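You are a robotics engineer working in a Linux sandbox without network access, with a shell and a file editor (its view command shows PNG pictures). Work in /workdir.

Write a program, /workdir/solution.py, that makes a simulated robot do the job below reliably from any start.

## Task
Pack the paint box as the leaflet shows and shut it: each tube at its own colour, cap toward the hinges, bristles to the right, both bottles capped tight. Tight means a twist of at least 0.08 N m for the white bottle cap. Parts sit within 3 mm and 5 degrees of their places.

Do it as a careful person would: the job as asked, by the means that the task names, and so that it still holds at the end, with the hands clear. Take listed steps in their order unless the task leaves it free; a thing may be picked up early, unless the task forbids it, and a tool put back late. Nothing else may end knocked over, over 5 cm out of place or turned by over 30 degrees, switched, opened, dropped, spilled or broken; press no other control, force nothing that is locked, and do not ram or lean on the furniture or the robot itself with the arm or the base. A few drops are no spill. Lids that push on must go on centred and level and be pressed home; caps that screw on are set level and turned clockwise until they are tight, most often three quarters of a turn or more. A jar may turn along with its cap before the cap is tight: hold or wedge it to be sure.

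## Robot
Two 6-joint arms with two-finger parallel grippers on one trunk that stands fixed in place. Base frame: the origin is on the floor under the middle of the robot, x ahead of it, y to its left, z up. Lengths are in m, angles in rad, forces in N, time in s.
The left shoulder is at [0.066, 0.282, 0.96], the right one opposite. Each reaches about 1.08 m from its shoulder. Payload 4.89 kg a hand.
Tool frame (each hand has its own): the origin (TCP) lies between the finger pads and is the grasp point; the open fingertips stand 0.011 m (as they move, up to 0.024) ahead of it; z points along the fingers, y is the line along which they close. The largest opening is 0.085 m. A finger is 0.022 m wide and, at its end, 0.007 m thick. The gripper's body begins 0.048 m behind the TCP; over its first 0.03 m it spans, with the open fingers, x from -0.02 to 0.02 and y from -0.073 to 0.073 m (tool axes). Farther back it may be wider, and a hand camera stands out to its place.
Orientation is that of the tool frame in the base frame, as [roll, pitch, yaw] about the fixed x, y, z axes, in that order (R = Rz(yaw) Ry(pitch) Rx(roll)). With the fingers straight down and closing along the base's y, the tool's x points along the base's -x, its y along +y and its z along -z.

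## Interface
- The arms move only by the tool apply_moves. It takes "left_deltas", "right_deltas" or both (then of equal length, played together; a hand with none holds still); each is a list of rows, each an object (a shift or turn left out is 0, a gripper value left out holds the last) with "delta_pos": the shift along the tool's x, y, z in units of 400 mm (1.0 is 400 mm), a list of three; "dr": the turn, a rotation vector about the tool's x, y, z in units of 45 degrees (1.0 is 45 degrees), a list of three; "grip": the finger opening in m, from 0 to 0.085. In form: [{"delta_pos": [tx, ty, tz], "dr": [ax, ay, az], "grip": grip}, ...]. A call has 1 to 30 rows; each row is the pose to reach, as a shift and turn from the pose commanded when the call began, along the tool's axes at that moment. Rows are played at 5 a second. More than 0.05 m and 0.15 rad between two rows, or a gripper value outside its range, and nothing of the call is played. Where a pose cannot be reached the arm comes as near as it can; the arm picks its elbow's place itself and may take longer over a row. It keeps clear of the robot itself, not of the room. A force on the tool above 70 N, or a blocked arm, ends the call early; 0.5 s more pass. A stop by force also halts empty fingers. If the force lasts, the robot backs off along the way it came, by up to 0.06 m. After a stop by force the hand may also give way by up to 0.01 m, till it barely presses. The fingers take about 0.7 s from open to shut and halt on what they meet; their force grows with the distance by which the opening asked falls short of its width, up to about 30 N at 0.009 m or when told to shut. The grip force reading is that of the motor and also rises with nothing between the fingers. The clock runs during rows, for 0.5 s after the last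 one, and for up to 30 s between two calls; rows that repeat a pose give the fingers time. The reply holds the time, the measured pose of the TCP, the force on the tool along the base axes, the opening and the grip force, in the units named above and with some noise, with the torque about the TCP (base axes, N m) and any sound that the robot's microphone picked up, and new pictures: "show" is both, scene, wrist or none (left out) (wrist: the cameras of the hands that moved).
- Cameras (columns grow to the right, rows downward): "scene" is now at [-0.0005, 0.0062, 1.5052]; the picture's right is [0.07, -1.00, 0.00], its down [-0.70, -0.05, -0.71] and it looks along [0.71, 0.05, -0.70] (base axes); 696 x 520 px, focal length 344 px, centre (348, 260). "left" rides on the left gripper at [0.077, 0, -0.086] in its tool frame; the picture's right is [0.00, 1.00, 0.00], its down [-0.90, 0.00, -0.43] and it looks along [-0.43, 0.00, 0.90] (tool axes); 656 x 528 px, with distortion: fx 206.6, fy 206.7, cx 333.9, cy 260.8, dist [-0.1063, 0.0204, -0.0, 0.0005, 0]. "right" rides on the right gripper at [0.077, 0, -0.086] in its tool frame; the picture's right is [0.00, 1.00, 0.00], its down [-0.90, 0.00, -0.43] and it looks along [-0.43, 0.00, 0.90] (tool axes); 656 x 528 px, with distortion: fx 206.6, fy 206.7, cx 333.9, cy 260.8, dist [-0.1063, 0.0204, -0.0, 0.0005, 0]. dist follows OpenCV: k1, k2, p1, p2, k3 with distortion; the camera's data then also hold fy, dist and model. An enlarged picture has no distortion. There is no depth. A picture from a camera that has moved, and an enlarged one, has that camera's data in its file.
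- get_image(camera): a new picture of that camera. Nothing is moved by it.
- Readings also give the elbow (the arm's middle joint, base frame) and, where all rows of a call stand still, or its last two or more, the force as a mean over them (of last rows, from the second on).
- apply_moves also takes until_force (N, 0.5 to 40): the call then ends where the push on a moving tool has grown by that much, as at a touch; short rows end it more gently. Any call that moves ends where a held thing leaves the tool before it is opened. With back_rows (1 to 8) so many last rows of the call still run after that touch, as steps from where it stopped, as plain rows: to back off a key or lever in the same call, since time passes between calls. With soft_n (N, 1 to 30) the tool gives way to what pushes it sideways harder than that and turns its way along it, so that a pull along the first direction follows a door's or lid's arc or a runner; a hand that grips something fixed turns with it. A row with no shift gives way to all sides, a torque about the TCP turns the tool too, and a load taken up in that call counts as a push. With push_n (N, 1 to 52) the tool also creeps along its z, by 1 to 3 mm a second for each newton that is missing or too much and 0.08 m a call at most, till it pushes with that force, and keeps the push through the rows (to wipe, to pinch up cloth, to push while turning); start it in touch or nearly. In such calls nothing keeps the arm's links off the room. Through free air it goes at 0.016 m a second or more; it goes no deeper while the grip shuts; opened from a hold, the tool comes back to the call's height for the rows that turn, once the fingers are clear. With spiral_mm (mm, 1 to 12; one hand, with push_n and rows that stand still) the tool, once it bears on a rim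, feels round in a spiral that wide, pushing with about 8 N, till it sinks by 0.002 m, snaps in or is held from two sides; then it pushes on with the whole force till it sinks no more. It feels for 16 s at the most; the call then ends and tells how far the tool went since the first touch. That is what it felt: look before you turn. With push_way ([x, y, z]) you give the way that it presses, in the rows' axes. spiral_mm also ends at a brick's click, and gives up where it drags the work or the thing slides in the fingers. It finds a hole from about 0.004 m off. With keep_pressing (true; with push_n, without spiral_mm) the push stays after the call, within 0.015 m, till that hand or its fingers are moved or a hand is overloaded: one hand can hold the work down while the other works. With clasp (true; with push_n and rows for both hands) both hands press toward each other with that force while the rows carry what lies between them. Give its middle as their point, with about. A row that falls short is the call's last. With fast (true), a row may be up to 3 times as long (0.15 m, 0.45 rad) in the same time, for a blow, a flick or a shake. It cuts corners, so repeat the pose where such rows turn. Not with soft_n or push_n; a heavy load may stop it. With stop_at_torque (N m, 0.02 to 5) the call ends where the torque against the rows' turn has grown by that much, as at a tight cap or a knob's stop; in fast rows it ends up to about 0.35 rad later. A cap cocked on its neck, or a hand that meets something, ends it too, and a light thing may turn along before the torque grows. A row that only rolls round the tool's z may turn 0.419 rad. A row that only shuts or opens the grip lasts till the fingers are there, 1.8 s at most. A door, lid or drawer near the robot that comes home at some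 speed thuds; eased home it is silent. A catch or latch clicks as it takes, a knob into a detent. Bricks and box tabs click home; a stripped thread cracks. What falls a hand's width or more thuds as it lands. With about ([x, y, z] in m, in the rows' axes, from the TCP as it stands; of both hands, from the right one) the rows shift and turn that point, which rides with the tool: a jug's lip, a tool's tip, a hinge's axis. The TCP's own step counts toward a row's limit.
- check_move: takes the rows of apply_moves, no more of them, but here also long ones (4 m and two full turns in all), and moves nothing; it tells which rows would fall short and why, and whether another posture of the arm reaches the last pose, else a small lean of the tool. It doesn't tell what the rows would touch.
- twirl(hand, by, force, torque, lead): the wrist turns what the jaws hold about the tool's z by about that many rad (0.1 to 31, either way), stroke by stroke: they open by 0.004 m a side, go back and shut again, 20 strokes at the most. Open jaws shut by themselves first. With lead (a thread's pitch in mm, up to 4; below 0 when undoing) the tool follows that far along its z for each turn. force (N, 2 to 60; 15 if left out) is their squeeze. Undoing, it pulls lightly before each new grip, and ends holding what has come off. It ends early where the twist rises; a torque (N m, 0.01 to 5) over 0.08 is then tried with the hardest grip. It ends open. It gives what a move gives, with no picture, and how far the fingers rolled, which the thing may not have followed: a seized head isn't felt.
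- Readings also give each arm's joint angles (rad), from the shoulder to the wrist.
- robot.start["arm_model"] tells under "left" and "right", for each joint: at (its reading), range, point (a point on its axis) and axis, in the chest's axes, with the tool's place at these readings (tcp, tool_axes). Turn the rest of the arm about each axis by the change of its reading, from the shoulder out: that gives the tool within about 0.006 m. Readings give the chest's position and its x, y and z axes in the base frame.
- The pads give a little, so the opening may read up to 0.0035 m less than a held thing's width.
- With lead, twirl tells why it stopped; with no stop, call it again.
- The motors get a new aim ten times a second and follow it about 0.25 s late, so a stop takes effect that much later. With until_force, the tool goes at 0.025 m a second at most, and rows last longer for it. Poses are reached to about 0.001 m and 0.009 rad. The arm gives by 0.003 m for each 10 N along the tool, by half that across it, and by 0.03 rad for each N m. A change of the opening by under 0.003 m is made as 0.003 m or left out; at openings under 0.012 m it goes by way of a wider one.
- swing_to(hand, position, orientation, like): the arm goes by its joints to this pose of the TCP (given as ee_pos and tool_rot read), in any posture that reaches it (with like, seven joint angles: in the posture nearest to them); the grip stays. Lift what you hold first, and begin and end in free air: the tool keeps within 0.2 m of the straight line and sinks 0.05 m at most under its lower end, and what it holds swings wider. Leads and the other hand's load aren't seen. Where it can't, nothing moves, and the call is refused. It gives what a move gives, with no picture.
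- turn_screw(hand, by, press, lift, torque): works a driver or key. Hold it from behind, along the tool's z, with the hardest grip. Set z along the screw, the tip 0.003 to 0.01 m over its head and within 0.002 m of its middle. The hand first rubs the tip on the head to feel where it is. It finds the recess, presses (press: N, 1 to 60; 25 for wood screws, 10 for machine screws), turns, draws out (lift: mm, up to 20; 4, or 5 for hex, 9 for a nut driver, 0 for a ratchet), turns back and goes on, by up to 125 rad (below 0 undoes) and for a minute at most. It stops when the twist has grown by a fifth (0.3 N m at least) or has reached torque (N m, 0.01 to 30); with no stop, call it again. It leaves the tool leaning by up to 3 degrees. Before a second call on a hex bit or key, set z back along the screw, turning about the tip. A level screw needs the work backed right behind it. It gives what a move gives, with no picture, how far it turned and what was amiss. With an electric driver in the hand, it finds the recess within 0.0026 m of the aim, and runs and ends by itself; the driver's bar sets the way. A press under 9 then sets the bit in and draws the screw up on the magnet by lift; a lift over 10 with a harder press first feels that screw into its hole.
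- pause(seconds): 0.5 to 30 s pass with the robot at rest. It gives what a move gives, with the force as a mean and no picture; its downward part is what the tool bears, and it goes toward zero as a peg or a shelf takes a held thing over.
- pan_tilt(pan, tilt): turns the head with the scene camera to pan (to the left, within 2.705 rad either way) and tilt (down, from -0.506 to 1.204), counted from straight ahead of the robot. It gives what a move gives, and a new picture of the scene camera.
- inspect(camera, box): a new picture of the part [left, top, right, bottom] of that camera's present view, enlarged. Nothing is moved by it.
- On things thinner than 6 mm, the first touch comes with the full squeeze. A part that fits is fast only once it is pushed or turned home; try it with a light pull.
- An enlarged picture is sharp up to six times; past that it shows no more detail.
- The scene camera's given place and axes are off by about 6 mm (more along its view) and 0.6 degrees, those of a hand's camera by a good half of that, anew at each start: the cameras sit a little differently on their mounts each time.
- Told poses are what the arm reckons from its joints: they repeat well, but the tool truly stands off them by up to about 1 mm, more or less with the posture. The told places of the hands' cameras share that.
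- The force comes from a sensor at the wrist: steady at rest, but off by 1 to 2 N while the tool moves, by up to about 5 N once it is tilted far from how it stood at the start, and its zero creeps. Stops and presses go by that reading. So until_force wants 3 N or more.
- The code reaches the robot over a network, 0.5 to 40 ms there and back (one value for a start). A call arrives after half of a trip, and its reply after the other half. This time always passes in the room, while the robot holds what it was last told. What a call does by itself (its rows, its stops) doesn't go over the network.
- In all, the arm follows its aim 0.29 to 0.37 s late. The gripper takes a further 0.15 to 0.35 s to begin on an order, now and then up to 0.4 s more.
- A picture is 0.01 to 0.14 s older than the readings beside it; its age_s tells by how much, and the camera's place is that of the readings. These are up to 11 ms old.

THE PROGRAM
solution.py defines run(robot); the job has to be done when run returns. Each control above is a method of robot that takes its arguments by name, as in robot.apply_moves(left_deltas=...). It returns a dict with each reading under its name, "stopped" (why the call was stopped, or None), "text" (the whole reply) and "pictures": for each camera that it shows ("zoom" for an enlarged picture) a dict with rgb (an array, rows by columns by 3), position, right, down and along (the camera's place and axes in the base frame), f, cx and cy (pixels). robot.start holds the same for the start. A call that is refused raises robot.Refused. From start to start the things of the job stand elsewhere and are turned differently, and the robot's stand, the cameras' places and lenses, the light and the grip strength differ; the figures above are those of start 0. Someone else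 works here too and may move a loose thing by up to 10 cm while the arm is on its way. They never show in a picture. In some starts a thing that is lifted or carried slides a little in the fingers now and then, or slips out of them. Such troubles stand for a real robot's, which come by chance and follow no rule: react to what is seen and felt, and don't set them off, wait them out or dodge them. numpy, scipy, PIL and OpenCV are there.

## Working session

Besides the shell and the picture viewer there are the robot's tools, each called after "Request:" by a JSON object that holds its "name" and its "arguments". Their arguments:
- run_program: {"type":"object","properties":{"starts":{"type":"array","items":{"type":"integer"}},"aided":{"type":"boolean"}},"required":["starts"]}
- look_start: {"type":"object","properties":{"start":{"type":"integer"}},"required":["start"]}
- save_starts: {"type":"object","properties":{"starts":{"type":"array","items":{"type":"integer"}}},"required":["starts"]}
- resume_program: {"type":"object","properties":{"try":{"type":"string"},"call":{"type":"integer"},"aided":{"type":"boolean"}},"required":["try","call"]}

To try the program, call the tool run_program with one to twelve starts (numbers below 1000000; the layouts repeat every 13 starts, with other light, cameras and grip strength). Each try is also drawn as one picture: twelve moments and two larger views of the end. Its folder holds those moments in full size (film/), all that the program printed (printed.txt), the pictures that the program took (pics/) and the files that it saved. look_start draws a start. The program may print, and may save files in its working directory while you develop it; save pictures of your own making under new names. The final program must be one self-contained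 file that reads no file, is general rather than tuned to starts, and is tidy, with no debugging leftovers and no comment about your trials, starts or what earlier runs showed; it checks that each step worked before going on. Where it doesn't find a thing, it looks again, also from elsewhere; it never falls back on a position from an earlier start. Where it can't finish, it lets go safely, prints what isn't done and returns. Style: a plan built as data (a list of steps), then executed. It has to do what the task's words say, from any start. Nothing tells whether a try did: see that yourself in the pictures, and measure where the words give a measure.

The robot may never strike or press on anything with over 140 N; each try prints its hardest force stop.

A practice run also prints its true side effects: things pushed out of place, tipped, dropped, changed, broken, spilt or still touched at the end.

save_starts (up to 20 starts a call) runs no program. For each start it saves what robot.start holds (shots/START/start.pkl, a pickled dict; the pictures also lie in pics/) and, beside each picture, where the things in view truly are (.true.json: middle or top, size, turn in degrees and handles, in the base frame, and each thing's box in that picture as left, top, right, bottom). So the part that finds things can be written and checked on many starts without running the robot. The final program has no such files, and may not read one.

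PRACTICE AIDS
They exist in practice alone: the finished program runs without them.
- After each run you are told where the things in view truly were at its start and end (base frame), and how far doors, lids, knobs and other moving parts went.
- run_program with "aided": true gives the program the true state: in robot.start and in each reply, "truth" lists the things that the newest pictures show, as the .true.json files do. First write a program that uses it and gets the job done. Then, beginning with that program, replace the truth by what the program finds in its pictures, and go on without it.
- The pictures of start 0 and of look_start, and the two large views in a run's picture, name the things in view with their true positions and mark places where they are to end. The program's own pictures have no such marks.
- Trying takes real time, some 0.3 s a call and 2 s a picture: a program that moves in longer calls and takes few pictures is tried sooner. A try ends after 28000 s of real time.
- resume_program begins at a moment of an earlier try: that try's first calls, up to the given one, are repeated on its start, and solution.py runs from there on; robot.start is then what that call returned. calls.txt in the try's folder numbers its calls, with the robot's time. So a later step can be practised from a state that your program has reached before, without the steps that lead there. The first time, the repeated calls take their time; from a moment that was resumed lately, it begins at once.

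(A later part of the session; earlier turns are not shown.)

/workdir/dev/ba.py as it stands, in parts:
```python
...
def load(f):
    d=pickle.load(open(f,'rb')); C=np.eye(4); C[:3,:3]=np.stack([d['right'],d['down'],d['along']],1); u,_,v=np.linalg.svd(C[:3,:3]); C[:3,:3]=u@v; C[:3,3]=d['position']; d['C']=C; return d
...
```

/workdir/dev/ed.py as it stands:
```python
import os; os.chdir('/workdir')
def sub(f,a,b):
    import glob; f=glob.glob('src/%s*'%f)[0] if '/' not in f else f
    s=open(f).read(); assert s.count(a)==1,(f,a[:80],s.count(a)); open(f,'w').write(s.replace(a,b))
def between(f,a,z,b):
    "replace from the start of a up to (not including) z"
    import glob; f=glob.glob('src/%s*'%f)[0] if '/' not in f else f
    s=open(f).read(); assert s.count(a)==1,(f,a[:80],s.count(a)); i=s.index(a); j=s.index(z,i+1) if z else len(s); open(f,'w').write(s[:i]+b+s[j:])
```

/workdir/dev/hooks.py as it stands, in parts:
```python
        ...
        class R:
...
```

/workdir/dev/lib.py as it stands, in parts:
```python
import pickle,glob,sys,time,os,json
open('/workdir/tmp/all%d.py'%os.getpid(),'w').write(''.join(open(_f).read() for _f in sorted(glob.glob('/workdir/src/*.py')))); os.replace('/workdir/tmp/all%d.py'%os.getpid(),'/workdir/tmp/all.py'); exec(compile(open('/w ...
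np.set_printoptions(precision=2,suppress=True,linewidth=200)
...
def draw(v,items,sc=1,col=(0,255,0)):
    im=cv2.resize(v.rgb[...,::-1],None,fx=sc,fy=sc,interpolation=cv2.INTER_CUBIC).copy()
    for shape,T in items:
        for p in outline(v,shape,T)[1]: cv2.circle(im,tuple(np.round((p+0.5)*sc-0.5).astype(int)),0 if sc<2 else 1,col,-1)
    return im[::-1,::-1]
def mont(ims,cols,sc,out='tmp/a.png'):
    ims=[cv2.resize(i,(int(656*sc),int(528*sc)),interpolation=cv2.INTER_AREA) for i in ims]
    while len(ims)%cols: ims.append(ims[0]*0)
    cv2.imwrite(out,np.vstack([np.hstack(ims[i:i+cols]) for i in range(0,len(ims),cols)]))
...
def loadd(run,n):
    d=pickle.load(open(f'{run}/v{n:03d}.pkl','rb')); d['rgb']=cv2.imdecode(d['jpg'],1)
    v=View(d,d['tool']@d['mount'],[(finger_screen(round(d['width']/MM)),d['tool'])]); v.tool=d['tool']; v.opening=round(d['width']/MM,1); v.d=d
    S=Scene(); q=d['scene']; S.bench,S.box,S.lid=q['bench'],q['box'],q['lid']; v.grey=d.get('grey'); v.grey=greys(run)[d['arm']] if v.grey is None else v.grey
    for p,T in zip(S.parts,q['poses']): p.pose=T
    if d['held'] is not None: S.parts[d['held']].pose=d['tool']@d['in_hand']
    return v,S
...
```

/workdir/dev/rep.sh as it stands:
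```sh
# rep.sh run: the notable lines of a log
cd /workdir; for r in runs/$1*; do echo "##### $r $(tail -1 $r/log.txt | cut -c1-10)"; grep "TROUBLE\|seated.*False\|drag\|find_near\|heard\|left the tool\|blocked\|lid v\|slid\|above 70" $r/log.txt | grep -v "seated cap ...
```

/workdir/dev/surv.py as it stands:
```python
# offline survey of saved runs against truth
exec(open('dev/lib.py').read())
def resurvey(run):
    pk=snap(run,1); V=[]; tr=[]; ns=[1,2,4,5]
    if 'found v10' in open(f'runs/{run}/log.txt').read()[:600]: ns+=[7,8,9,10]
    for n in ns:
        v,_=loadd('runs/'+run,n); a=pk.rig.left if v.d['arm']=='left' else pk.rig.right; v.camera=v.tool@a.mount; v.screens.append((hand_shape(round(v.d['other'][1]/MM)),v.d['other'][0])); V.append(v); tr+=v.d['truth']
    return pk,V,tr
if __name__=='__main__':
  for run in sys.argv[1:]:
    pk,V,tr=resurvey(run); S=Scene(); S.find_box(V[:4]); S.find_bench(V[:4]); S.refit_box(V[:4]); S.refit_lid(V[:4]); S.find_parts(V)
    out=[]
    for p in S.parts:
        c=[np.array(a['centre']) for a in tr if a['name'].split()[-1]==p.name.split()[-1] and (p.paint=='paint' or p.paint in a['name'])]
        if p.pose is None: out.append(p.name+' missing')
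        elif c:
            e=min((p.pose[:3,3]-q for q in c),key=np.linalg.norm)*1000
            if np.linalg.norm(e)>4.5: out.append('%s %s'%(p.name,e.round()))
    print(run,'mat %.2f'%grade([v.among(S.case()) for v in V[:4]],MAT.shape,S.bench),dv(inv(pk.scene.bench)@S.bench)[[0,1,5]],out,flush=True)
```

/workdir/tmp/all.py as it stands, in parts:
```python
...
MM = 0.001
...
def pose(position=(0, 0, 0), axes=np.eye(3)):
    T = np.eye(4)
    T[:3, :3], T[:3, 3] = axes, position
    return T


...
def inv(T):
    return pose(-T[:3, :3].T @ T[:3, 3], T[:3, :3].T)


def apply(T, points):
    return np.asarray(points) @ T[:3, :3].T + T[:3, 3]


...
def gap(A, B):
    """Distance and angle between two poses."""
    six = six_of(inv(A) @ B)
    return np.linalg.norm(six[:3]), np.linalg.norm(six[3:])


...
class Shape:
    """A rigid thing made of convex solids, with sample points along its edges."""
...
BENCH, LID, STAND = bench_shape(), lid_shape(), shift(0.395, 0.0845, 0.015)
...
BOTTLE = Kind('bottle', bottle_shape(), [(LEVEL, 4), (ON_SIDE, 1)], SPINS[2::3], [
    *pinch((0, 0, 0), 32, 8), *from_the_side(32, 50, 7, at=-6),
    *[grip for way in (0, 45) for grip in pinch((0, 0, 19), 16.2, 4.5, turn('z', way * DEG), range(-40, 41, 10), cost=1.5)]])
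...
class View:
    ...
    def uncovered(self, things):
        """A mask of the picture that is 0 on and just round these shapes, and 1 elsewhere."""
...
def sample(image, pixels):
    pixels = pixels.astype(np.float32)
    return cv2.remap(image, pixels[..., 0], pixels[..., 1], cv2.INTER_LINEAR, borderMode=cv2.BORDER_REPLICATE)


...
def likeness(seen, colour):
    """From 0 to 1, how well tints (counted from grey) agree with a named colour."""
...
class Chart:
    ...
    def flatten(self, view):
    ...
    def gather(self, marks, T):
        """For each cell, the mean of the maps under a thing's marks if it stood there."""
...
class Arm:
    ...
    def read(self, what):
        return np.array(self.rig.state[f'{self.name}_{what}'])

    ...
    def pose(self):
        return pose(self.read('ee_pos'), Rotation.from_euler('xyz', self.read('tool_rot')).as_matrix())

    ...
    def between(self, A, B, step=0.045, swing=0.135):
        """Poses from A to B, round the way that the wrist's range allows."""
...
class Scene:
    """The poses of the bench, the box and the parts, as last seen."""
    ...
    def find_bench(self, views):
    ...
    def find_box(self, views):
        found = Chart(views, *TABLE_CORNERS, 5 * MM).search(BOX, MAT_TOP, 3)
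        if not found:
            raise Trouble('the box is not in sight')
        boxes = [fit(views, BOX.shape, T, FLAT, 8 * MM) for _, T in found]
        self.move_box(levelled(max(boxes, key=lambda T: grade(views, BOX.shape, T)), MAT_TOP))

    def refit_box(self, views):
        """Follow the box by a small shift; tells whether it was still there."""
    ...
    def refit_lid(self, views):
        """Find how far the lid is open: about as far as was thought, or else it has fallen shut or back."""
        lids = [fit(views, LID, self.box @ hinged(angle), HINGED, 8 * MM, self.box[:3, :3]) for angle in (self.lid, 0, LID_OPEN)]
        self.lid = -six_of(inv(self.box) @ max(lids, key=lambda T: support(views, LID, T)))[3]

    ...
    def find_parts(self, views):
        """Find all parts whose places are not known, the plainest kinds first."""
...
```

Request:
{"name": "run_program", "arguments": {"starts": [40,43,44,45,46,47,48,49], "aided": true}}

```text
start 40: the program ran to its end; ended at 862 s after 553 calls; force stops 0; side effects: none; picture: runs/035_start40/film.png
truly, at the start (base frame, m): walnut paint box middle [0.822, 0.012, 0.771], turned -91.0 degrees; small white paint tube middle [0.891, 0.347, 0.758], turned -86.0 degrees; small yellow paint tube middle [0.75, 0.29, 0.758], turned -86.0 degrees; small ochre paint tube middle [0.888, 0.225, 0.758], turned -91.0 degrees; small orange paint tube middle [0.753, 0.412, 0.758], turned -96.0 degrees; small crimson paint tube middle [0.89, 0.286, 0.758], turned -96.0 degrees; small violet paint tube middle [0.748, 0.229, 0.758], turned -96.0 degrees; small blue paint tube middle [0.751, 0.351, 0.758], turned -91.0 degrees; small umber paint tube middle [0.909, 0.46, 0.746], turned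 105.0 degrees; tube keeper bar middle [0.663, 0.101, 0.759], turned -93.0 degrees; box divider middle [0.893, -0.385, 0.767], turned -91.0 degrees; box dipper middle [0.936, -0.472, 0.755], turned 53.0 degrees; square medium bottle middle [0.902, -0.219, 0.777], turned -121.0 degrees; square medium bottle middle [0.91, -0.324, 0.777], turned -166.0 degrees; short black brush middle [0.685, -0.29, 0.768], turned -91.0 degrees; short black brush middle [0.725, -0.291, 0.768], turned -91.0 degrees
truly, at the end (base frame, m): walnut paint box middle [0.822, 0.012, 0.771], turned -91.0 degrees; small white paint tube middle [0.871, 0.136, 0.764], turned -92.0 degrees; small yellow paint tube middle [0.871, 0.101, 0.764], turned -91.0 degrees; small ochre paint tube middle [0.87, 0.065, 0.764], turned -92.0 degrees; small orange paint tube middle [0.869, 0.028, 0.764], turned -92.0 degrees; small crimson paint tube middle [0.868, -0.007, 0.764], turned -91.0 degrees; small violet paint tube middle [0.867, -0.043, 0.764], turned -92.0 degrees; small blue paint tube middle [0.867, -0.079, 0.764], turned -92.0 degrees; tube keeper bar middle [0.835, 0.012, 0.781], turned -92.0 degrees; box divider middle [0.768, 0.003, 0.773], turned -92.0 degrees; box dipper middle [0.768, -0.027, 0.773], turned 112.0 degrees; square medium bottle middle [0.765, -0.116, 0.783], turned 0.0 degrees; square medium bottle middle [0.766, -0.07, 0.783], turned -91.0 degrees; short black brush middle [0.771, 0.087, 0.782], turned -91.0 degrees; short black brush middle [0.796, 0.085, 0.782], turned -91.0 degrees; short black brush middle [0.744, 0.087, 0.782], turned -91.0 degrees
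there is no way to move the umber tube

start 43: the program ran to its end; ended at 836 s after 522 calls; force stops 0; side effects: none; picture: runs/035_start43/film.png
truly, at the start (base frame, m): walnut paint box middle [0.829, 0.116, 0.771], turned -92.0 degrees; small white paint tube middle [0.9, 0.451, 0.758], turned -87.0 degrees; small yellow paint tube middle [0.758, 0.395, 0.758], turned -87.0 degrees; small ochre paint tube middle [0.896, 0.329, 0.758], turned -92.0 degrees; small orange paint tube middle [0.762, 0.517, 0.758], turned -97.0 degrees; small crimson paint tube middle [0.898, 0.39, 0.758], turned -97.0 degrees; small violet paint tube middle [0.756, 0.334, 0.758], turned -97.0 degrees; small blue paint tube middle [0.76, 0.456, 0.758], turned -92.0 degrees; small umber paint tube middle [0.902, 0.512, 0.758], turned -92.0 degrees; tube keeper bar middle [0.67, 0.103, 0.759], turned 81.0 degrees; box divider middle [0.896, -0.281, 0.767], turned -92.0 degrees; box dipper middle [0.61, -0.232, 0.755], turned 35.0 degrees; square medium bottle middle [0.927, -0.102, 0.777], turned -92.0 degrees; square medium bottle middle [0.924, -0.18, 0.777], turned 17.0 degrees; short black brush middle [0.689, -0.184, 0.768], turned -92.0 degrees; short black brush middle [0.729, -0.186, 0.768], turned -92.0 degrees
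truly, at the end (base frame, m): walnut paint box middle [0.828, 0.117, 0.771], turned -92.0 degrees; small white paint tube middle [0.878, 0.241, 0.764], turned -91.0 degrees; small yellow paint tube middle [0.877, 0.205, 0.764], turned -92.0 degrees; small ochre paint tube middle [0.877, 0.168, 0.764], turned -92.0 degrees; small orange paint tube middle [0.875, 0.133, 0.764], turned -92.0 degrees; small crimson paint tube middle [0.874, 0.097, 0.764], turned -92.0 degrees; small violet paint tube middle [0.873, 0.061, 0.764], turned -92.0 degrees; small blue paint tube middle [0.871, 0.025, 0.764], turned -92.0 degrees; small umber paint tube middle [0.869, -0.009, 0.764], turned -92.0 degrees; tube keeper bar middle [0.841, 0.117, 0.781], turned 88.0 degrees; box divider middle [0.774, 0.108, 0.773], turned -92.0 degrees; box dipper middle [0.773, 0.079, 0.773], turned 95.0 degrees; square medium bottle middle [0.77, -0.011, 0.783], turned 0.0 degrees; square medium bottle middle [0.771, 0.035, 0.783], turned 89.0 degrees; short black brush middle [0.803, 0.19, 0.782], turned -92.0 degrees; short black brush middle [0.777, 0.192, 0.782], turned -92.0 degrees

start 44: the program ran to its end; ended at 838 s after 549 calls; force stops 0; side effects: none; picture: runs/035_start44/film.png
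truly, at the start (base frame, m): walnut paint box middle [0.825, 0.01, 0.771], turned -90.0 degrees; small white paint tube middle [0.886, 0.347, 0.758], turned -85.0 degrees; small yellow paint tube middle [0.746, 0.286, 0.758], turned -85.0 degrees; small ochre paint tube middle [0.886, 0.225, 0.758], turned -90.0 degrees; small orange paint tube middle [0.746, 0.408, 0.758], turned -95.0 degrees; small crimson paint tube middle [0.886, 0.286, 0.758], turned -95.0 degrees; small violet paint tube middle [0.746, 0.225, 0.758], turned -95.0 degrees; small blue paint tube middle [0.746, 0.347, 0.758], turned -90.0 degrees; small umber paint tube middle [0.886, 0.408, 0.758], turned -90.0 degrees; tube keeper bar middle [0.677, 0.01, 0.759], turned -90.0 degrees; box divider middle [0.905, -0.385, 0.767], turned -90.0 degrees; box dipper middle [0.894, -0.315, 0.767], turned -178.0 degrees; square medium bottle middle [0.93, -0.205, 0.777], turned -90.0 degrees; square medium bottle middle [1.012, -0.347, 0.765], turned -135.0 degrees; short black brush middle [0.695, -0.295, 0.768], turned -90.0 degrees; short black brush middle [0.735, -0.295, 0.768], turned -90.0 degrees
truly, at the end (base frame, m): walnut paint box middle [0.825, 0.01, 0.771], turned -90.0 degrees; small white paint tube middle [0.871, 0.136, 0.764], turned -90.0 degrees; small yellow paint tube middle [0.871, 0.1, 0.764], turned -90.0 degrees; small ochre paint tube middle [0.871, 0.064, 0.764], turned -91.0 degrees; small orange paint tube middle [0.871, 0.028, 0.764], turned -90.0 degrees; small crimson paint tube middle [0.87, -0.008, 0.764], turned -90.0 degrees; small violet paint tube middle [0.871, -0.044, 0.764], turned -90.0 degrees; small blue paint tube middle [0.871, -0.08, 0.764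], turned -90.0 degrees; small umber paint tube middle [0.871, -0.115, 0.764], turned -90.0 degrees; tube keeper bar middle [0.838, 0.01, 0.781], turned 90.0 degrees; box divider middle [0.771, 0.001, 0.773], turned -90.0 degrees; box dipper middle [0.77, -0.03, 0.773], turned 123.0 degrees; square medium bottle middle [0.77, -0.118, 0.783], turned 92.0 degrees; short black brush middle [0.796, 0.084, 0.782], turned -91.0 degrees; short black brush middle [0.744, 0.085, 0.782], turned -90.0 degrees; short black brush middle [0.77, 0.084, 0.783], turned -90.0 degrees

start 45: the program ran to its end; ended at 1280 s after 693 calls; force stops 0; side effects: none; picture: runs/035_start45/film.png
truly, at the start (base frame, m): walnut paint box middle [0.825, -0.04, 0.771], turned -90.0 degrees; small white paint tube middle [0.886, 0.297, 0.758], turned -85.0 degrees; small yellow paint tube middle [0.746, 0.236, 0.758], turned -85.0 degrees; small ochre paint tube middle [0.886, 0.175, 0.758], turned -90.0 degrees; small orange paint tube middle [0.746, 0.358, 0.758], turned -95.0 degrees; small crimson paint tube middle [0.886, 0.236, 0.758], turned -95.0 degrees; small violet paint tube middle [0.746, 0.175, 0.758], turned -95.0 degrees; small blue paint tube middle [0.746, 0.297, 0.758], turned -90.0 degrees; small umber paint tube middle [0.886, 0.358, 0.758], turned -90.0 degrees; tube keeper bar middle [0.677, -0.04, 0.759], turned -90.0 degrees; box divider middle [0.905, -0.435, 0.767], turned -90.0 degrees; box dipper middle [0.639, -0.342, 0.755], turned 178.0 degrees; square medium bottle middle [0.945, -0.246, 0.777], turned -38.0 degrees; square medium bottle middle [0.957, -0.394, 0.777], turned 46.0 degrees; short black brush middle [0.695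, -0.345, 0.768], turned -90.0 degrees; short black brush middle [0.735, -0.345, 0.768], turned -90.0 degrees
truly, at the end (base frame, m): walnut paint box middle [0.824, -0.041, 0.771], turned -90.0 degrees; small white paint tube middle [0.87, 0.084, 0.764], turned -90.0 degrees; small yellow paint tube middle [0.871, 0.05, 0.764], turned -90.0 degrees; small ochre paint tube middle [0.87, 0.012, 0.764], turned -91.0 degrees; small orange paint tube middle [0.869, -0.022, 0.764], turned -90.0 degrees; small crimson paint tube middle [0.87, -0.059, 0.764], turned -90.0 degrees; small violet paint tube middle [0.871, -0.095, 0.764], turned -89.0 degrees; small blue paint tube middle [0.871, -0.131, 0.764], turned -89.0 degrees; small umber paint tube middle [0.87, -0.166, 0.764], turned -90.0 degrees; tube keeper bar middle [0.837, -0.04, 0.781], turned -90.0 degrees; box divider middle [0.77, -0.051, 0.773], turned 90.0 degrees; box dipper middle [0.771, -0.081, 0.773], turned 56.0 degrees; square medium bottle middle [0.77, -0.17, 0.783], turned 1.0 degrees; square medium bottle middle [0.77, -0.124, 0.783], turned 0.0 degrees; short black brush middle [0.796, 0.033, 0.782], turned -90.0 degrees; short black brush middle [0.77, 0.032, 0.782], turned -90.0 degrees
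the right arm was stopped: stopped in row 3 (right hand): the held thing left the tool; the commanded pose is now the measured one
the keeper bar is not where it was
the right arm was stopped: stopped in row 5 (right hand): the held thing left the tool; the commanded pose is now the measured one
the dipper is not where it was
the right arm was stopped: stopped in row 4 (right hand): the held thing left the tool; the commanded pose is now the measured one

start 46: the program did not end by itself; ended at 17 s after 12 calls; force stops 0; side effects: none; picture: runs/035_start46/film.png
truly, at the start (base frame, m): walnut paint box middle [0.834, 0.073, 0.771], turned -91.0 degrees; small white paint tube middle [0.898, 0.41, 0.758], turned -86.0 degrees; small yellow paint tube middle [0.757, 0.35, 0.758], turned -86.0 degrees; small ochre paint tube middle [0.896, 0.287, 0.758], turned -91.0 degrees; small orange paint tube middle [0.758, 0.472, 0.758], turned -96.0 degrees; small crimson paint tube middle [0.897, 0.348, 0.758], turned -96.0 degrees; small violet paint tube middle [0.756, 0.289, 0.758], turned -96.0 degrees; small blue paint tube middle [0.758, 0.411, 0.758], turned -91.0 degrees; small umber paint tube middle [0.898, 0.47, 0.758], turned -91.0 degrees; tube keeper bar middle [0.645, 0.195, 0.746], turned 93.0 degrees; box divider middle [0.91, -0.323, 0.767], turned -91.0 degrees; box dipper middle [0.967, -0.248, 0.767], turned -90.0 degrees; square medium bottle middle [0.937, -0.143, 0.777], turned -91.0 degrees; square medium bottle middle [0.912, -0.229, 0.777], turned -121.0 degrees; short black brush middle [0.701, -0.231, 0.768], turned -91.0 degrees; short black brush middle [0.741, -0.231, 0.768], turned -91.0 degrees
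truly, at the end (base frame, m): walnut paint box middle [0.834, 0.073, 0.771], turned -91.0 degrees; small white paint tube middle [0.898, 0.41, 0.758], turned -86.0 degrees; small yellow paint tube middle [0.757, 0.35, 0.758], turned -86.0 degrees; small ochre paint tube middle [0.896, 0.287, 0.758], turned -91.0 degrees; small orange paint tube middle [0.758, 0.472, 0.758], turned -96.0 degrees; small crimson paint tube middle [0.897, 0.348, 0.758], turned -96.0 degrees; small violet paint tube middle [0.756, 0.289, 0.758], turned -96.0 degrees; small blue paint tube middle [0.758, 0.411, 0.758], turned -91.0 degrees; small umber paint tube middle [0.898, 0.47, 0.758], turned -91.0 degrees; tube keeper bar middle [0.645, 0.195, 0.746], turned 93.0 degrees; box divider middle [0.91, -0.323, 0.767], turned -91.0 degrees; box dipper middle [0.967, -0.248, 0.767], turned -90.0 degrees; square medium bottle middle [0.937, -0.143, 0.777], turned -91.0 degrees; square medium bottle middle [0.912, -0.229, 0.777], turned -121.0 degrees; short black brush middle [0.701, -0.231, 0.768], turned -91.0 degrees; short black brush middle [0.741, -0.231, 0.768], turned -91.0 degrees

start 47: the program did not end by itself; ended at 48 s after 21 calls; force stops 0; side effects: none; picture: runs/035_start47/film.png
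truly, at the start (base frame, m): walnut paint box middle [0.848, 0.098, 0.771], turned 93.0 degrees; small white paint tube middle [0.899, 0.448, 0.758], turned -86.0 degrees; small yellow paint tube middle [0.758, 0.39, 0.758], turned -86.0 degrees; small ochre paint tube middle [0.896, 0.326, 0.758], turned -91.0 degrees; small orange paint tube middle [0.76, 0.512, 0.758], turned -96.0 degrees; small crimson paint tube middle [0.898, 0.387, 0.758], turned -96.0 degrees; small violet paint tube middle [0.756, 0.329, 0.758], turned -96.0 degrees; small blue paint tube middle [0.759, 0.451, 0.758], turned -91.0 degrees; small umber paint tube middle [0.9, 0.509, 0.758], turned -91.0 degrees; tube keeper bar middle [0.683, 0.116, 0.759], turned -91.0 degrees; box divider middle [0.901, -0.285, 0.767], turned -91.0 degrees; box dipper middle [0.895, -0.23, 0.767], turned -27.0 degrees; square medium bottle middle [1.03, -0.096, 0.756], turned -65.0 degrees; square medium bottle middle [0.908, -0.168, 0.777], turned 158.0 degrees; short black brush middle [0.694, -0.19, 0.768], turned -91.0 degrees; short black brush middle [0.734, -0.191, 0.768], turned -91.0 degrees
truly, at the end (base frame, m): walnut paint box middle [0.848, 0.098, 0.771], turned 93.0 degrees; small white paint tube middle [0.899, 0.448, 0.758], turned -86.0 degrees; small yellow paint tube middle [0.758, 0.39, 0.758], turned -86.0 degrees; small ochre paint tube middle [0.896, 0.326, 0.758], turned -91.0 degrees; small orange paint tube middle [0.76, 0.512, 0.758], turned -96.0 degrees; small crimson paint tube middle [0.898, 0.387, 0.758], turned -96.0 degrees; small violet paint tube middle [0.756, 0.329, 0.758], turned -96.0 degrees; small blue paint tube middle [0.759, 0.451, 0.758], turned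 -91.0 degrees; small umber paint tube middle [0.9, 0.509, 0.758], turned -91.0 degrees; tube keeper bar middle [0.683, 0.116, 0.759], turned -91.0 degrees; box divider middle [0.901, -0.285, 0.767], turned -91.0 degrees; box dipper middle [0.895, -0.23, 0.767], turned -27.0 degrees; square medium bottle middle [1.03, -0.096, 0.756], turned -65.0 degrees; square medium bottle middle [0.908, -0.168, 0.777], turned 158.0 degrees; short black brush middle [0.694, -0.19, 0.768], turned -91.0 degrees; short black brush middle [0.734, -0.191, 0.768], turned -91.0 degrees

start 48: the program ran to its end; ended at 975 s after 565 calls; force stops 0; side effects: none; picture: runs/035_start48/film.png
truly, at the start (base frame, m): walnut paint box middle [0.834, 0.009, 0.771], turned -91.0 degrees; small white paint tube middle [0.902, 0.345, 0.758], turned -86.0 degrees; small yellow paint tube middle [0.761, 0.287, 0.758], turned -86.0 degrees; small ochre paint tube middle [0.899, 0.223, 0.758], turned -91.0 degrees; small orange paint tube middle [0.763, 0.409, 0.758], turned -96.0 degrees; small crimson paint tube middle [0.901, 0.284, 0.758], turned -96.0 degrees; small violet paint tube middle [0.759, 0.226, 0.758], turned -96.0 degrees; small blue paint tube middle [0.762, 0.348, 0.758], turned -91.0 degrees; small umber paint tube middle [0.903, 0.406, 0.758], turned -91.0 degrees; tube keeper bar middle [0.66, -0.029, 0.757], turned -102.0 degrees; box divider middle [0.906, -0.388, 0.767], turned -91.0 degrees; box dipper middle [0.808, -0.439, 0.76], turned 24.0 degrees; square medium bottle middle [0.935, -0.208, 0.777], turned -91.0 degrees; square medium bottle middle [0.974, -0.279, 0.777], turned -34.0 degrees; short black brush middle [0.698, -0.293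, 0.768], turned -91.0 degrees; short black brush middle [0.738, -0.294, 0.768], turned -91.0 degrees
truly, at the end (base frame, m): walnut paint box middle [0.834, 0.009, 0.771], turned -91.0 degrees; small white paint tube middle [0.882, 0.132, 0.764], turned -92.0 degrees; small yellow paint tube middle [0.882, 0.098, 0.764], turned -91.0 degrees; small ochre paint tube middle [0.882, 0.062, 0.764], turned -92.0 degrees; small orange paint tube middle [0.881, 0.026, 0.764], turned -91.0 degrees; small crimson paint tube middle [0.88, -0.01, 0.764], turned -91.0 degrees; small violet paint tube middle [0.879, -0.046, 0.764], turned -91.0 degrees; small blue paint tube middle [0.879, -0.082, 0.764], turned -91.0 degrees; small umber paint tube middle [0.877, -0.117, 0.764], turned -91.0 degrees; tube keeper bar middle [0.847, 0.008, 0.781], turned 89.0 degrees; box divider middle [0.781, 0.0, 0.773], turned -92.0 degrees; box dipper middle [0.78, -0.03, 0.773], turned 25.0 degrees; square medium bottle middle [0.777, -0.119, 0.783], turned -90.0 degrees; square medium bottle middle [0.778, -0.073, 0.783], turned 90.0 degrees; short black brush middle [0.808, 0.081, 0.782], turned -91.0 degrees; short black brush middle [0.782, 0.083, 0.782], turned -91.0 degrees
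the fingers did not close on the keeper bar
the dipper is not where it was

start 49: the program ran to its end; ended at 1279 s after 651 calls; force stops 0; side effects: paints bottle1 on the floor; picture: runs/035_start49/film.png
truly, at the start (base frame, m): walnut paint box middle [0.795, -0.066, 0.771], turned -95.0 degrees; small white paint tube middle [0.883, 0.265, 0.758], turned -90.0 degrees; small yellow paint tube middle [0.738, 0.216, 0.758], turned -90.0 degrees; small ochre paint tube middle [0.873, 0.144, 0.758], turned -95.0 degrees; small orange paint tube middle [0.748, 0.337, 0.758], turned -100.0 degrees; small crimson paint tube middle [0.878, 0.204, 0.758], turned -100.0 degrees; small violet paint tube middle [0.733, 0.155, 0.758], turned -100.0 degrees; small blue paint tube middle [0.743, 0.277, 0.758], turned -95.0 degrees; small umber paint tube middle [0.888, 0.326, 0.758], turned -95.0 degrees; tube keeper bar middle [0.648, -0.054, 0.759], turned -95.0 degrees; box divider middle [0.843, -0.466, 0.767], turned -95.0 degrees; box dipper middle [0.844, -0.391, 0.767], turned -93.0 degrees; square medium bottle middle [0.925, -0.273, 0.777], turned -130.0 degrees; square medium bottle middle [0.972, -0.35, 0.756], turned -68.0 degrees; short black brush middle [0.641, -0.359, 0.768], turned -95.0 degrees; short black brush middle [0.681, -0.362, 0.768], turned -95.0 degrees
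truly, at the end (base frame, m): walnut paint box middle [0.795, -0.066, 0.771], turned -95.0 degrees; small white paint tube middle [0.851, 0.055, 0.764], turned -94.0 degrees; small yellow paint tube middle [0.848, 0.02, 0.764], turned -94.0 degrees; small ochre paint tube middle [0.845, -0.015, 0.764], turned -95.0 degrees; small orange paint tube middle [0.842, -0.052, 0.764], turned -94.0 degrees; small crimson paint tube middle [0.84, -0.087, 0.764], turned -95.0 degrees; small violet paint tube middle [0.836, -0.124, 0.764], turned -95.0 degrees; small blue paint tube middle [0.834, -0.16, 0.764], turned -95.0 degrees; small umber paint tube middle [0.831, -0.195, 0.764], turned -95.0 degrees; tube keeper bar middle [0.808, -0.067, 0.781], turned 85.0 degrees; box divider middle [0.74, -0.071, 0.773], turned 85.0 degrees; box dipper middle [0.738, -0.101, 0.773], turned -33.0 degrees; square medium bottle middle [0.735, -0.144, 0.783], turned -95.0 degrees; square medium bottle middle [0.677, -0.294, 0.016], turned -106.0 degrees; short black brush middle [0.641, -0.359, 0.768], turned -95.0 degrees; short black brush middle [0.681, -0.362, 0.768], turned -95.0 degrees
the bottle is not where it was
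Stopped, as the bottle is not in its place. Not done: stand a bottle in its socket; screw a cap on tight; screw a cap on tight; lay a brush in the racks; lay a brush in the racks; lay a brush in the racks; shut the lid
```

```bash
cd /workdir; sh dev/rep.sh 035 120 9; for s in 46 47; do tail -4 runs/035_start$s/log.txt | cut -c1-200; tail -12 runs/035_start$s/printed.txt | cut -c1-200; done
```

```text
##### runs/035_start40   862/553 
   16/12   lid v6 95.26 [70, 36, 70]
  269/200   drag None
  269/200 TROUBLE there is no way to move the umber tube [85, 87] [79, 87]
  281/207   find_near v58 umber tube [12, 13, 18, 20] [908.9 460.1 746.6   7.9   0.  105.3] err [-0.1  0.1  0.6]
  281/207   drag ('left', array([908.8, 457.1, 784.6, 180. ,   0. ,  88.6]), array([ 0.7, 30. ,  0. ]))
  416/292 == step 11 slide the divider in
  833/538   lid v150 95.35 [76, 0, 76]
  858/551   lid v151 -0.08 [67, 67, 27]
##### runs/035_start43   836/522 
   17/12   lid v6 95.18 [65, 35, 65]
  339/248 == step 11 slide the divider in
  417/302 seated dipper False [76] [  0.1  -0.1   2.1 180.   -0.   -0.2] err [ 0.3 -0.6  2.1]
  811/510   lid v143 95.44 [72, 0, 72]
  831/520   lid v144 -0.22 [64, 64, 16]
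##### runs/035_start44   838/549 
   17/12   lid v6 95.0 [61, 33, 61]
  364/267 == step 11 slide the divider in
  811/535   lid v145 95.33 [78, 0, 78]
  834/547   lid v146 -0.3 [63, 63, 27]
##### runs/035_start45  1280/693 
   17/12   lid v6 95.34 [63, 32, 63]
  336/237    > apply_moves stopped in row 3 (right hand): the held thing left the tool; the commanded pose is now the me
  336/237 TROUBLE the right arm was stopped: stopped in row 3 (right hand): the held thing left the tool; the commanded 
  349/244   find_near v67 keeper bar [36, 49, 49, 50] [675.3 -43.3 759.1  99.3   0.1  89.4] err [-1.7  0.7  0.1]
  427/282 TROUBLE the keeper bar is not where it was [19, 25] [29, 29]
  446/291   find_near v83 keeper bar [60, 60, 72, 72] [825.8 -40.6 792.1   0.    0.   89.8] err [-0.2  0.4  0.1]
  446/291 seated keeper bar False [0] [  0.3 -12.3  11.9  -0.   -0.  179.8] err [-0.2  0.4  0.1]
  489/316 == step 11 slide the divider in
  644/392    > apply_moves stopped in row 5 (right hand): the held thing left the tool; the commanded pose is now the me
##### runs/035_start46     0/0 ==
##### runs/035_start47    17/12  
   17/12   lid v6 95.06 [62, 27, 62]
##### runs/035_start48   975/565 
   17/12   lid v6 95.53 [66, 29, 66]
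  335/241 TROUBLE the fingers did not close on the keeper bar [39, 46] [39, 46]
  390/274 == step 11 slide the divider in
  466/313 TROUBLE the dipper is not where it was [26, 25] [26, 25]
  479/320   find_near v89 dipper [32, 34, 35, 36] [ 806.1 -440.9  756.4 -180.     9.7 -107.7] err [ 0.1 -1.9 -3.6]
  946/552   lid v156 95.39 [78, 0, 78]
  970/563   lid v157 -0.2 [32, 66, 22]
##### runs/035_start49  1267/650 
   17/12   lid v6 96.51 [58, 36, 58]
  392/264 == step 11 slide the divider in
  631/392    > apply_moves heard: thud
  638/397 TROUBLE the bottle is not where it was [12, 11] [24, 23]
  650/404   find_near v105 bottle [11, 12, 61, 63] False 
  742/440   find_near v120 bottle [7, 7, 7, 8] False 
  839/476   find_near v135 bottle [7, 7, 10, 12] False 
  930/512   find_near v150 bottle [7, 7, 8, 8] False 
 1019/548   find_near v165 bottle [7, 7, 7, 8] False 
    0/0 == step 0 find the box and the parts
    0/0 == step 0 find the box and the parts
   17/12   box v6 True [-2.  -2.4  0.8  0.   0.   0.1]
   17/12   lid v6 95.06 [62, 27, 62]
```

```bash
cd /workdir; ls runs/035_start46; tail -2 runs/035_start46/calls.txt | cut -c1-200; dmesg 2>/dev/null | tail -3; cat /sys/fs/cgroup/memory.events /sys/fs/cgroup/memory.max /sys/fs/cgroup/memory.peak 2>/dev/null; free -m; cat > dev/mem.py <<'P'
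exec(open('dev/surv.py').read().split("if __name__")[0])
import resource
def peak(w): print(w, resource.getrusage(0).ru_maxrss//1024,'MB', round(time.process_time()),'s',flush=True)
pk,V,tr=resurvey(sys.argv[1]); S=Scene(); peak('start'); S.find_box(V[:4]); peak('box'); S.find_bench(V[:4]); peak('bench'); S.refit_box(V[:4]); S.refit_lid(V[:4]); peak('lid'); S.find_parts(V); peak('parts')
print([p.pose is not None and (p.pose[:2,3]*1000).round().astype(int).tolist() for p in S.parts])
P
python dev/mem.py 021_start21
```

```text
calls.txt
film
film.png
log.txt
pics
printed.txt
s00.pkl
solution.py
v001.pkl
v002.pkl
v003.pkl
v004.pkl
v005.pkl
v006.pkl
11 16.7 s inspect
12 16.8 s inspect
               total        used        free      shared  buff/cache   available
Mem:            3984         334        3553          13         327        3649
Swap:              0           0           0
start 183 MB 1 s
box 254 MB 6 s
bench 847 MB 15 s
lid 847 MB 16 s
parts 1049 MB 220 s
[[900, 446], [759, 389], [897, 325], [762, 511], [899, 385], [758, 328], [761, 450], [902, 508], [908, -169], [1030, -97], [734, -191], [774, -192], [694, -190], [854, -165], [856, -105], [683, 114], [902, -286], [895, -231]]
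```

```bash
cd /workdir; python - <<'P'
exec(open('dev/ed.py').read())
between('30',"            moved = apply(frame, apply(inv(frame) @ T, shape.points[index[few]])","                rise = np.einsum",
'''            points = apply(inv(frame) @ T, shape.points[index[few]])
            across = normals[few] * max(1.0, 0.4 * MM * view.f / gap(view.camera, T)[0])
            for rows in np.array_split(np.arange(len(grid)), 1 + len(grid) // 500):
                pixels = view.project(points @ turns[rows].transpose(0, 2, 1) + shifts[rows], inv(frame) @ view.camera)
                rise = sample(view.tones, pixels + across) - sample(view.tones, pixels - across)
''')
between('35',"    def flatten(self, view):","    def gather(self",'''    def flatten(self, view):
        """A view's layers at twice the chart's fineness, cut down to the piece that it covers."""
        def project(step, start=(0, 0), stop=2 * self.size):
            cells = np.mgrid[start[0]:stop[0]:step, start[1]:stop[1]:step].transpose(1, 2, 0)
            points = np.dstack([self.low + cells * self.cell / 2, np.full(cells.shape[:2], self.level)])
            return cells, view.project(points).astype(np.float32)

        cells, pixels = project(8)
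        covered = cells[view.inside(pixels, -20)] if view.inside(pixels, -20).any() else cells[0, :1]
        start = np.maximum(covered.min(0) - 8, 0)
        pixels = project(1, start, np.minimum(covered.max(0) + 8, 2 * self.size))[1]
        blur = 0.2 * self.cell * view.f / (view.camera[2, 3] - self.level)
        tones = sample(cv2.GaussianBlur(2 * view.tones - view.tones.mean(2, keepdims=True), (0, 0), blur), pixels)
        dx, dy = (cv2.Sobel(tones, -1, *order, scale=1 / 8) for order in ((0, 1), (1, 0)))
        xx, xy, yy = (np.sum(a * b, axis=2) for a, b in ((dx, dx), (dx, dy), (dy, dy)))
        slopes = [np.sqrt(np.maximum(xx * c * c + 2 * xy * c * s + yy * s * s, 0))
                  for c, s in np.float32([(np.cos(a), np.sin(a)) for a in np.arange(8) * np.pi / 8])]
        layers = {'tints': sample(view.tints, pixels) - view.grey, 'pixels': pixels, 'start': start,
                  'seen': view.inside(pixels, 1) * sample(view.uncovered(view.screens), pixels)}
        crest, square = xx + yy, np.ones((3, 3))
        crest = crest > 0.7 * cv2.dilate(crest, square)
        for way in range(8):
            clear = crest * np.maximum(slopes[way] - 1.3 * slopes[way - 4], 0) ** 2
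            layers[way] = np.uint8(255 * cv2.blur(cv2.dilate(clear / (clear + 0.12), square), (3, 3)))
        return layers

    def blank_out(self, things):
        """Leave out of later searches what these shapes cover."""
        for view, layers in zip(self.views, self.flats):
            layers['seen'] *= sample(view.uncovered(things), layers['pixels'])
        self.maps = {}

    def map(self, what, height):
        """How strongly each cell shows an edge in one of eight directions, or a named colour, as 0 to 255."""
        step = round((height - self.level) / (2 * self.cell))
        if (what, step) not in self.maps:
            total, seen = 0, 0
            for view, layers in zip(self.views, self.flats):
                if what not in layers:
                    layers[what] = np.uint8(255 * likeness(layers['tints'], what))
                above = view.camera[2, 3] - self.level
                scale = above / (above - step * 2 * self.cell)
                foot = (view.camera[:2, 3] - self.low) * 2 / self.cell * (1 - scale) - layers['start']
                warp = np.array([[2 * scale, 0, foot[1]], [0, 2 * scale, foot[0]]])
                strength, inside = (cv2.warpAffine(layers[name], warp, self.size[::-1], flags=cv2.WARP_INVERSE_MAP | 1)
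                                    for name in (what, 'seen'))
                total, seen = total + strength * inside, seen + inside
            self.maps[what, step] = np.uint8(total / np.maximum(seen, 1))
        return self.maps[what, step]

''')
P
cat >> dev/mem.py <<'P'
P
python -m cProfile -o tmp/prof dev/mem.py 021_start21; python -c "
import pstats; pstats.Stats('/workdir/tmp/prof').sort_stats('cumtime').print_stats(22)" | grep "all.py\|numpy" | awk '{print $1,$2,$4,$6}' | sed 's#/workdir/tmp/##' | head -20
```

```text
start 186 MB 2 s
box 229 MB 7 s
bench 229 MB 11 s
lid 229 MB 12 s
parts 490 MB 210 s
[[900, 446], [759, 389], [897, 325], [762, 511], [899, 385], [758, 328], [761, 450], [902, 508], [908, -169], [1030, -97], [734, -191], [774, -192], [694, -190], [854, -165], [856, -105], [683, 114], [902, -286], [895, -231]]
1 0.001 107.508 all.py:1244(find_parts)
7 0.001 106.063 all.py:1195(candidates)
7 0.007 92.528 all.py:1213(borne_out)
13288 2.920 69.433 all.py:480(outline)
11460 1.321 62.414 all.py:516(match)
155014 25.744 57.222 all.py:124(cast)
263 0.265 53.406 all.py:574(fit)
9424 0.165 51.657 all.py:560(sight_planes)
34 0.001 46.261 all.py:1208(best_way_round)
152 0.001 38.847 all.py:1211(<genexpr>)
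118 0.003 38.846 all.py:1171(nearby)
1297193 38.646 38.646 {method
261 0.016 26.046 all.py:677(support)
261 4.183 26.013 all.py:652(edges_borne)
139 0.092 21.518 all.py:711(grade)
130 0.009 21.066 all.py:1165(grade)
9866 1.516 15.439 all.py:456(open_to)
17 0.689 14.294 all.py:824(search)
121 1.392 12.735 all.py:537(likeliest)
```

```bash
cd /workdir; awk '/== step 14/{f=1} f' runs/035_start49/log.txt | head -24 | cut -c1-230; grep -A14 "== step 12" runs/035_start43/log.txt | cut -c1-150 | grep "route\|settled\|err\|load"; grep -A22 "seated dipper False" runs/035_start43/log.txt | cut -c1-150 | grep "route\|settled\|seated"
```

```text
  605/380 == step 14 stand a bottle in its socket
  605/380 route bottle 1s r(0.96,-0.35) y21 l4/-9 o12 c0.4 | r(0.55,-0.28) y-5 l-1/-10 o6 c0.4 | r(0.57,-0.29) y-5 l4/50 o12 c2.0 | r(0.73,-0.20) y85 l40/-3 o6 c1.3
  611/384   settled v100 bottle [63, 63, 61] [ 0.4 -0.4  0.4 -1.5 -0.  -0. ]
  611/384     err [-0.6 -0.2 -0.3]
  617/387   feel -0.8 [-0.4 -0.2 -0.8] [0.4 0.7 0.7]
  618/388   jaws 23.0 -> 31.3 23.7 [0.2 0.5 0.9]
  620/389 route bottle 0s r(0.55,-0.28) y-5 l-1/-10 o6 c0.1 | r(0.57,-0.29) y-5 l4/50 o12 c2.0 | r(0.73,-0.20) y85 l40/-3 o6 c1.3
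  629/391   feel -0.3 [ 0.  -0.  -0.3] [ 1.2  0.6 -0.3]
  631/392    > apply_moves heard: thud
  631/392   jaws 37.3 -> 37.2 0.0 [1.1 0.6 0.1]
  632/393 route bottle 0s r(0.57,-0.29) y-5 l4/50 o12 c2.0 | r(0.73,-0.20) y85 l40/-3 o6 c1.3
  638/397   settled v102 bottle [11, 12, 11] [ 0.  -3.2 -8.1 -5.8 -0.   0. ]
  638/397 TROUBLE the bottle is not where it was [12, 11] [24, 23]
  650/404   box v105 True [-0.2 -0.4 -0.3  0.  -0.   0.3]
  650/404   find_near v105 bottle [11, 12, 61, 63] False 
  673/414   box v109 True [-0.9 -0.1  0.2 -0.  -0.  -0.1]
  673/414   found v109 ('bottle', False)
  698/424   box v113 True [ 0.  -0.3  0.6  0.   0.  -0. ]
  698/424   found v113 ('bottle', False)
  724/434   box v117 True [ 0.   0.3 -0.8 -0.  -0.  -0. ]
  724/434   found v117 ('bottle', False)
  742/440   box v120 True [ 0.3 -0.1 -0.3  0.  -0.   0.3]
  742/440   find_near v120 bottle [7, 7, 7, 8] False 
  770/450   box v124 True [-0.1 -0.1  1.1 -0.  -0.  -0.4]
  377/273 route dipper 0s l(0.61,-0.23) y-2 l-1/-1 o12 c0.0 | l(0.77,0.08) y58 l-0/-0 o6 c0.1
  388/279   settled v78 dipper [53, 55, 60] [ 1.2  1.3  2.8 -1.4  0.7  0. ]
  388/279     err [ 0.8 -0.3  0.1]
  397/284 route dipper 0s l(0.77,0.08) y58 l0/-0 o6 c0.1
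  401/287   load v80 [63, 62] [ 0.4 -0.1 -0.2  0.   0.  -0. ] err [ 0.9 -0.1  0.4]
  403/290   load v82 [67, 68] [ 0.1  0.  -0.1  0.   0.   0. ] err [ 0.2 -0.2  0.2]
  417/302 seated dipper False [76] [  0.1  -0.1   2.1 180.   -0.   -0.2] err [ 0.3 -0.6  2.1]
  417/302 route dipper 4s l(0.77,0.09) y-92 l-50/2 o12 c1.9 | l(0.63,0.06) y-2 l1/40 o6 c1.1 | r(0.59,0.07) y-2 l-1/-40 o12 c1.1 | r(0.78,0.07) y-62 l
  430/306   settled v87 dipper [78, 78, 70] [  -2.    -0.6    1.  -180.     0.2   -0. ]
  430/306 seated dipper True [70] [-1.9  0.6  1.2  0.  -0.  89.9] err [0.8 0.8 1.2]
  430/306 route bottle 0s r(0.92,-0.18) y16 l3/-10 o12 c0.1 | r(0.77,0.03) y88 l10/-0 o6 c0.4
  442/312   settled v89 bottle [80, 80, 80] [-0.1  0.2 -0.4 -0.   0.   0. ]
  450/316 route bottle 0s r(0.77,0.03) y88 l10/-0 o6 c0.4
  468/330 seated bottle True [79] [ 0.2  0.2  0.4  0.  -0.1 -0.6] err [ 0.2  0.1 -0.6]
```

```bash
cd /workdir; cat > dev/t54.py <<'P'
exec(open('/workdir/dev/lib.py').read())
ims=[]
for run,n in [('035_start49',5),('035_start49',102),('035_start44',5),('035_start45',5),('035_start40',5),('035_start48',5)]:
    v,S=loadd('runs/'+run,n); R=pickle.load(open('runs/'+run+'/s01.pkl','rb')); v.camera=v.tool@R['arms'][1][1]
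    im=draw(v,[(Shape(BENCH.solids[:2],4*MM),R['bench'])]+([(BOTTLE.shape,b.pose) for b in S.bottles] if n>5 else [])); ims.append(im)
mont(ims,3,.62)
P
python dev/t54.py
```

```text
(no output)
```

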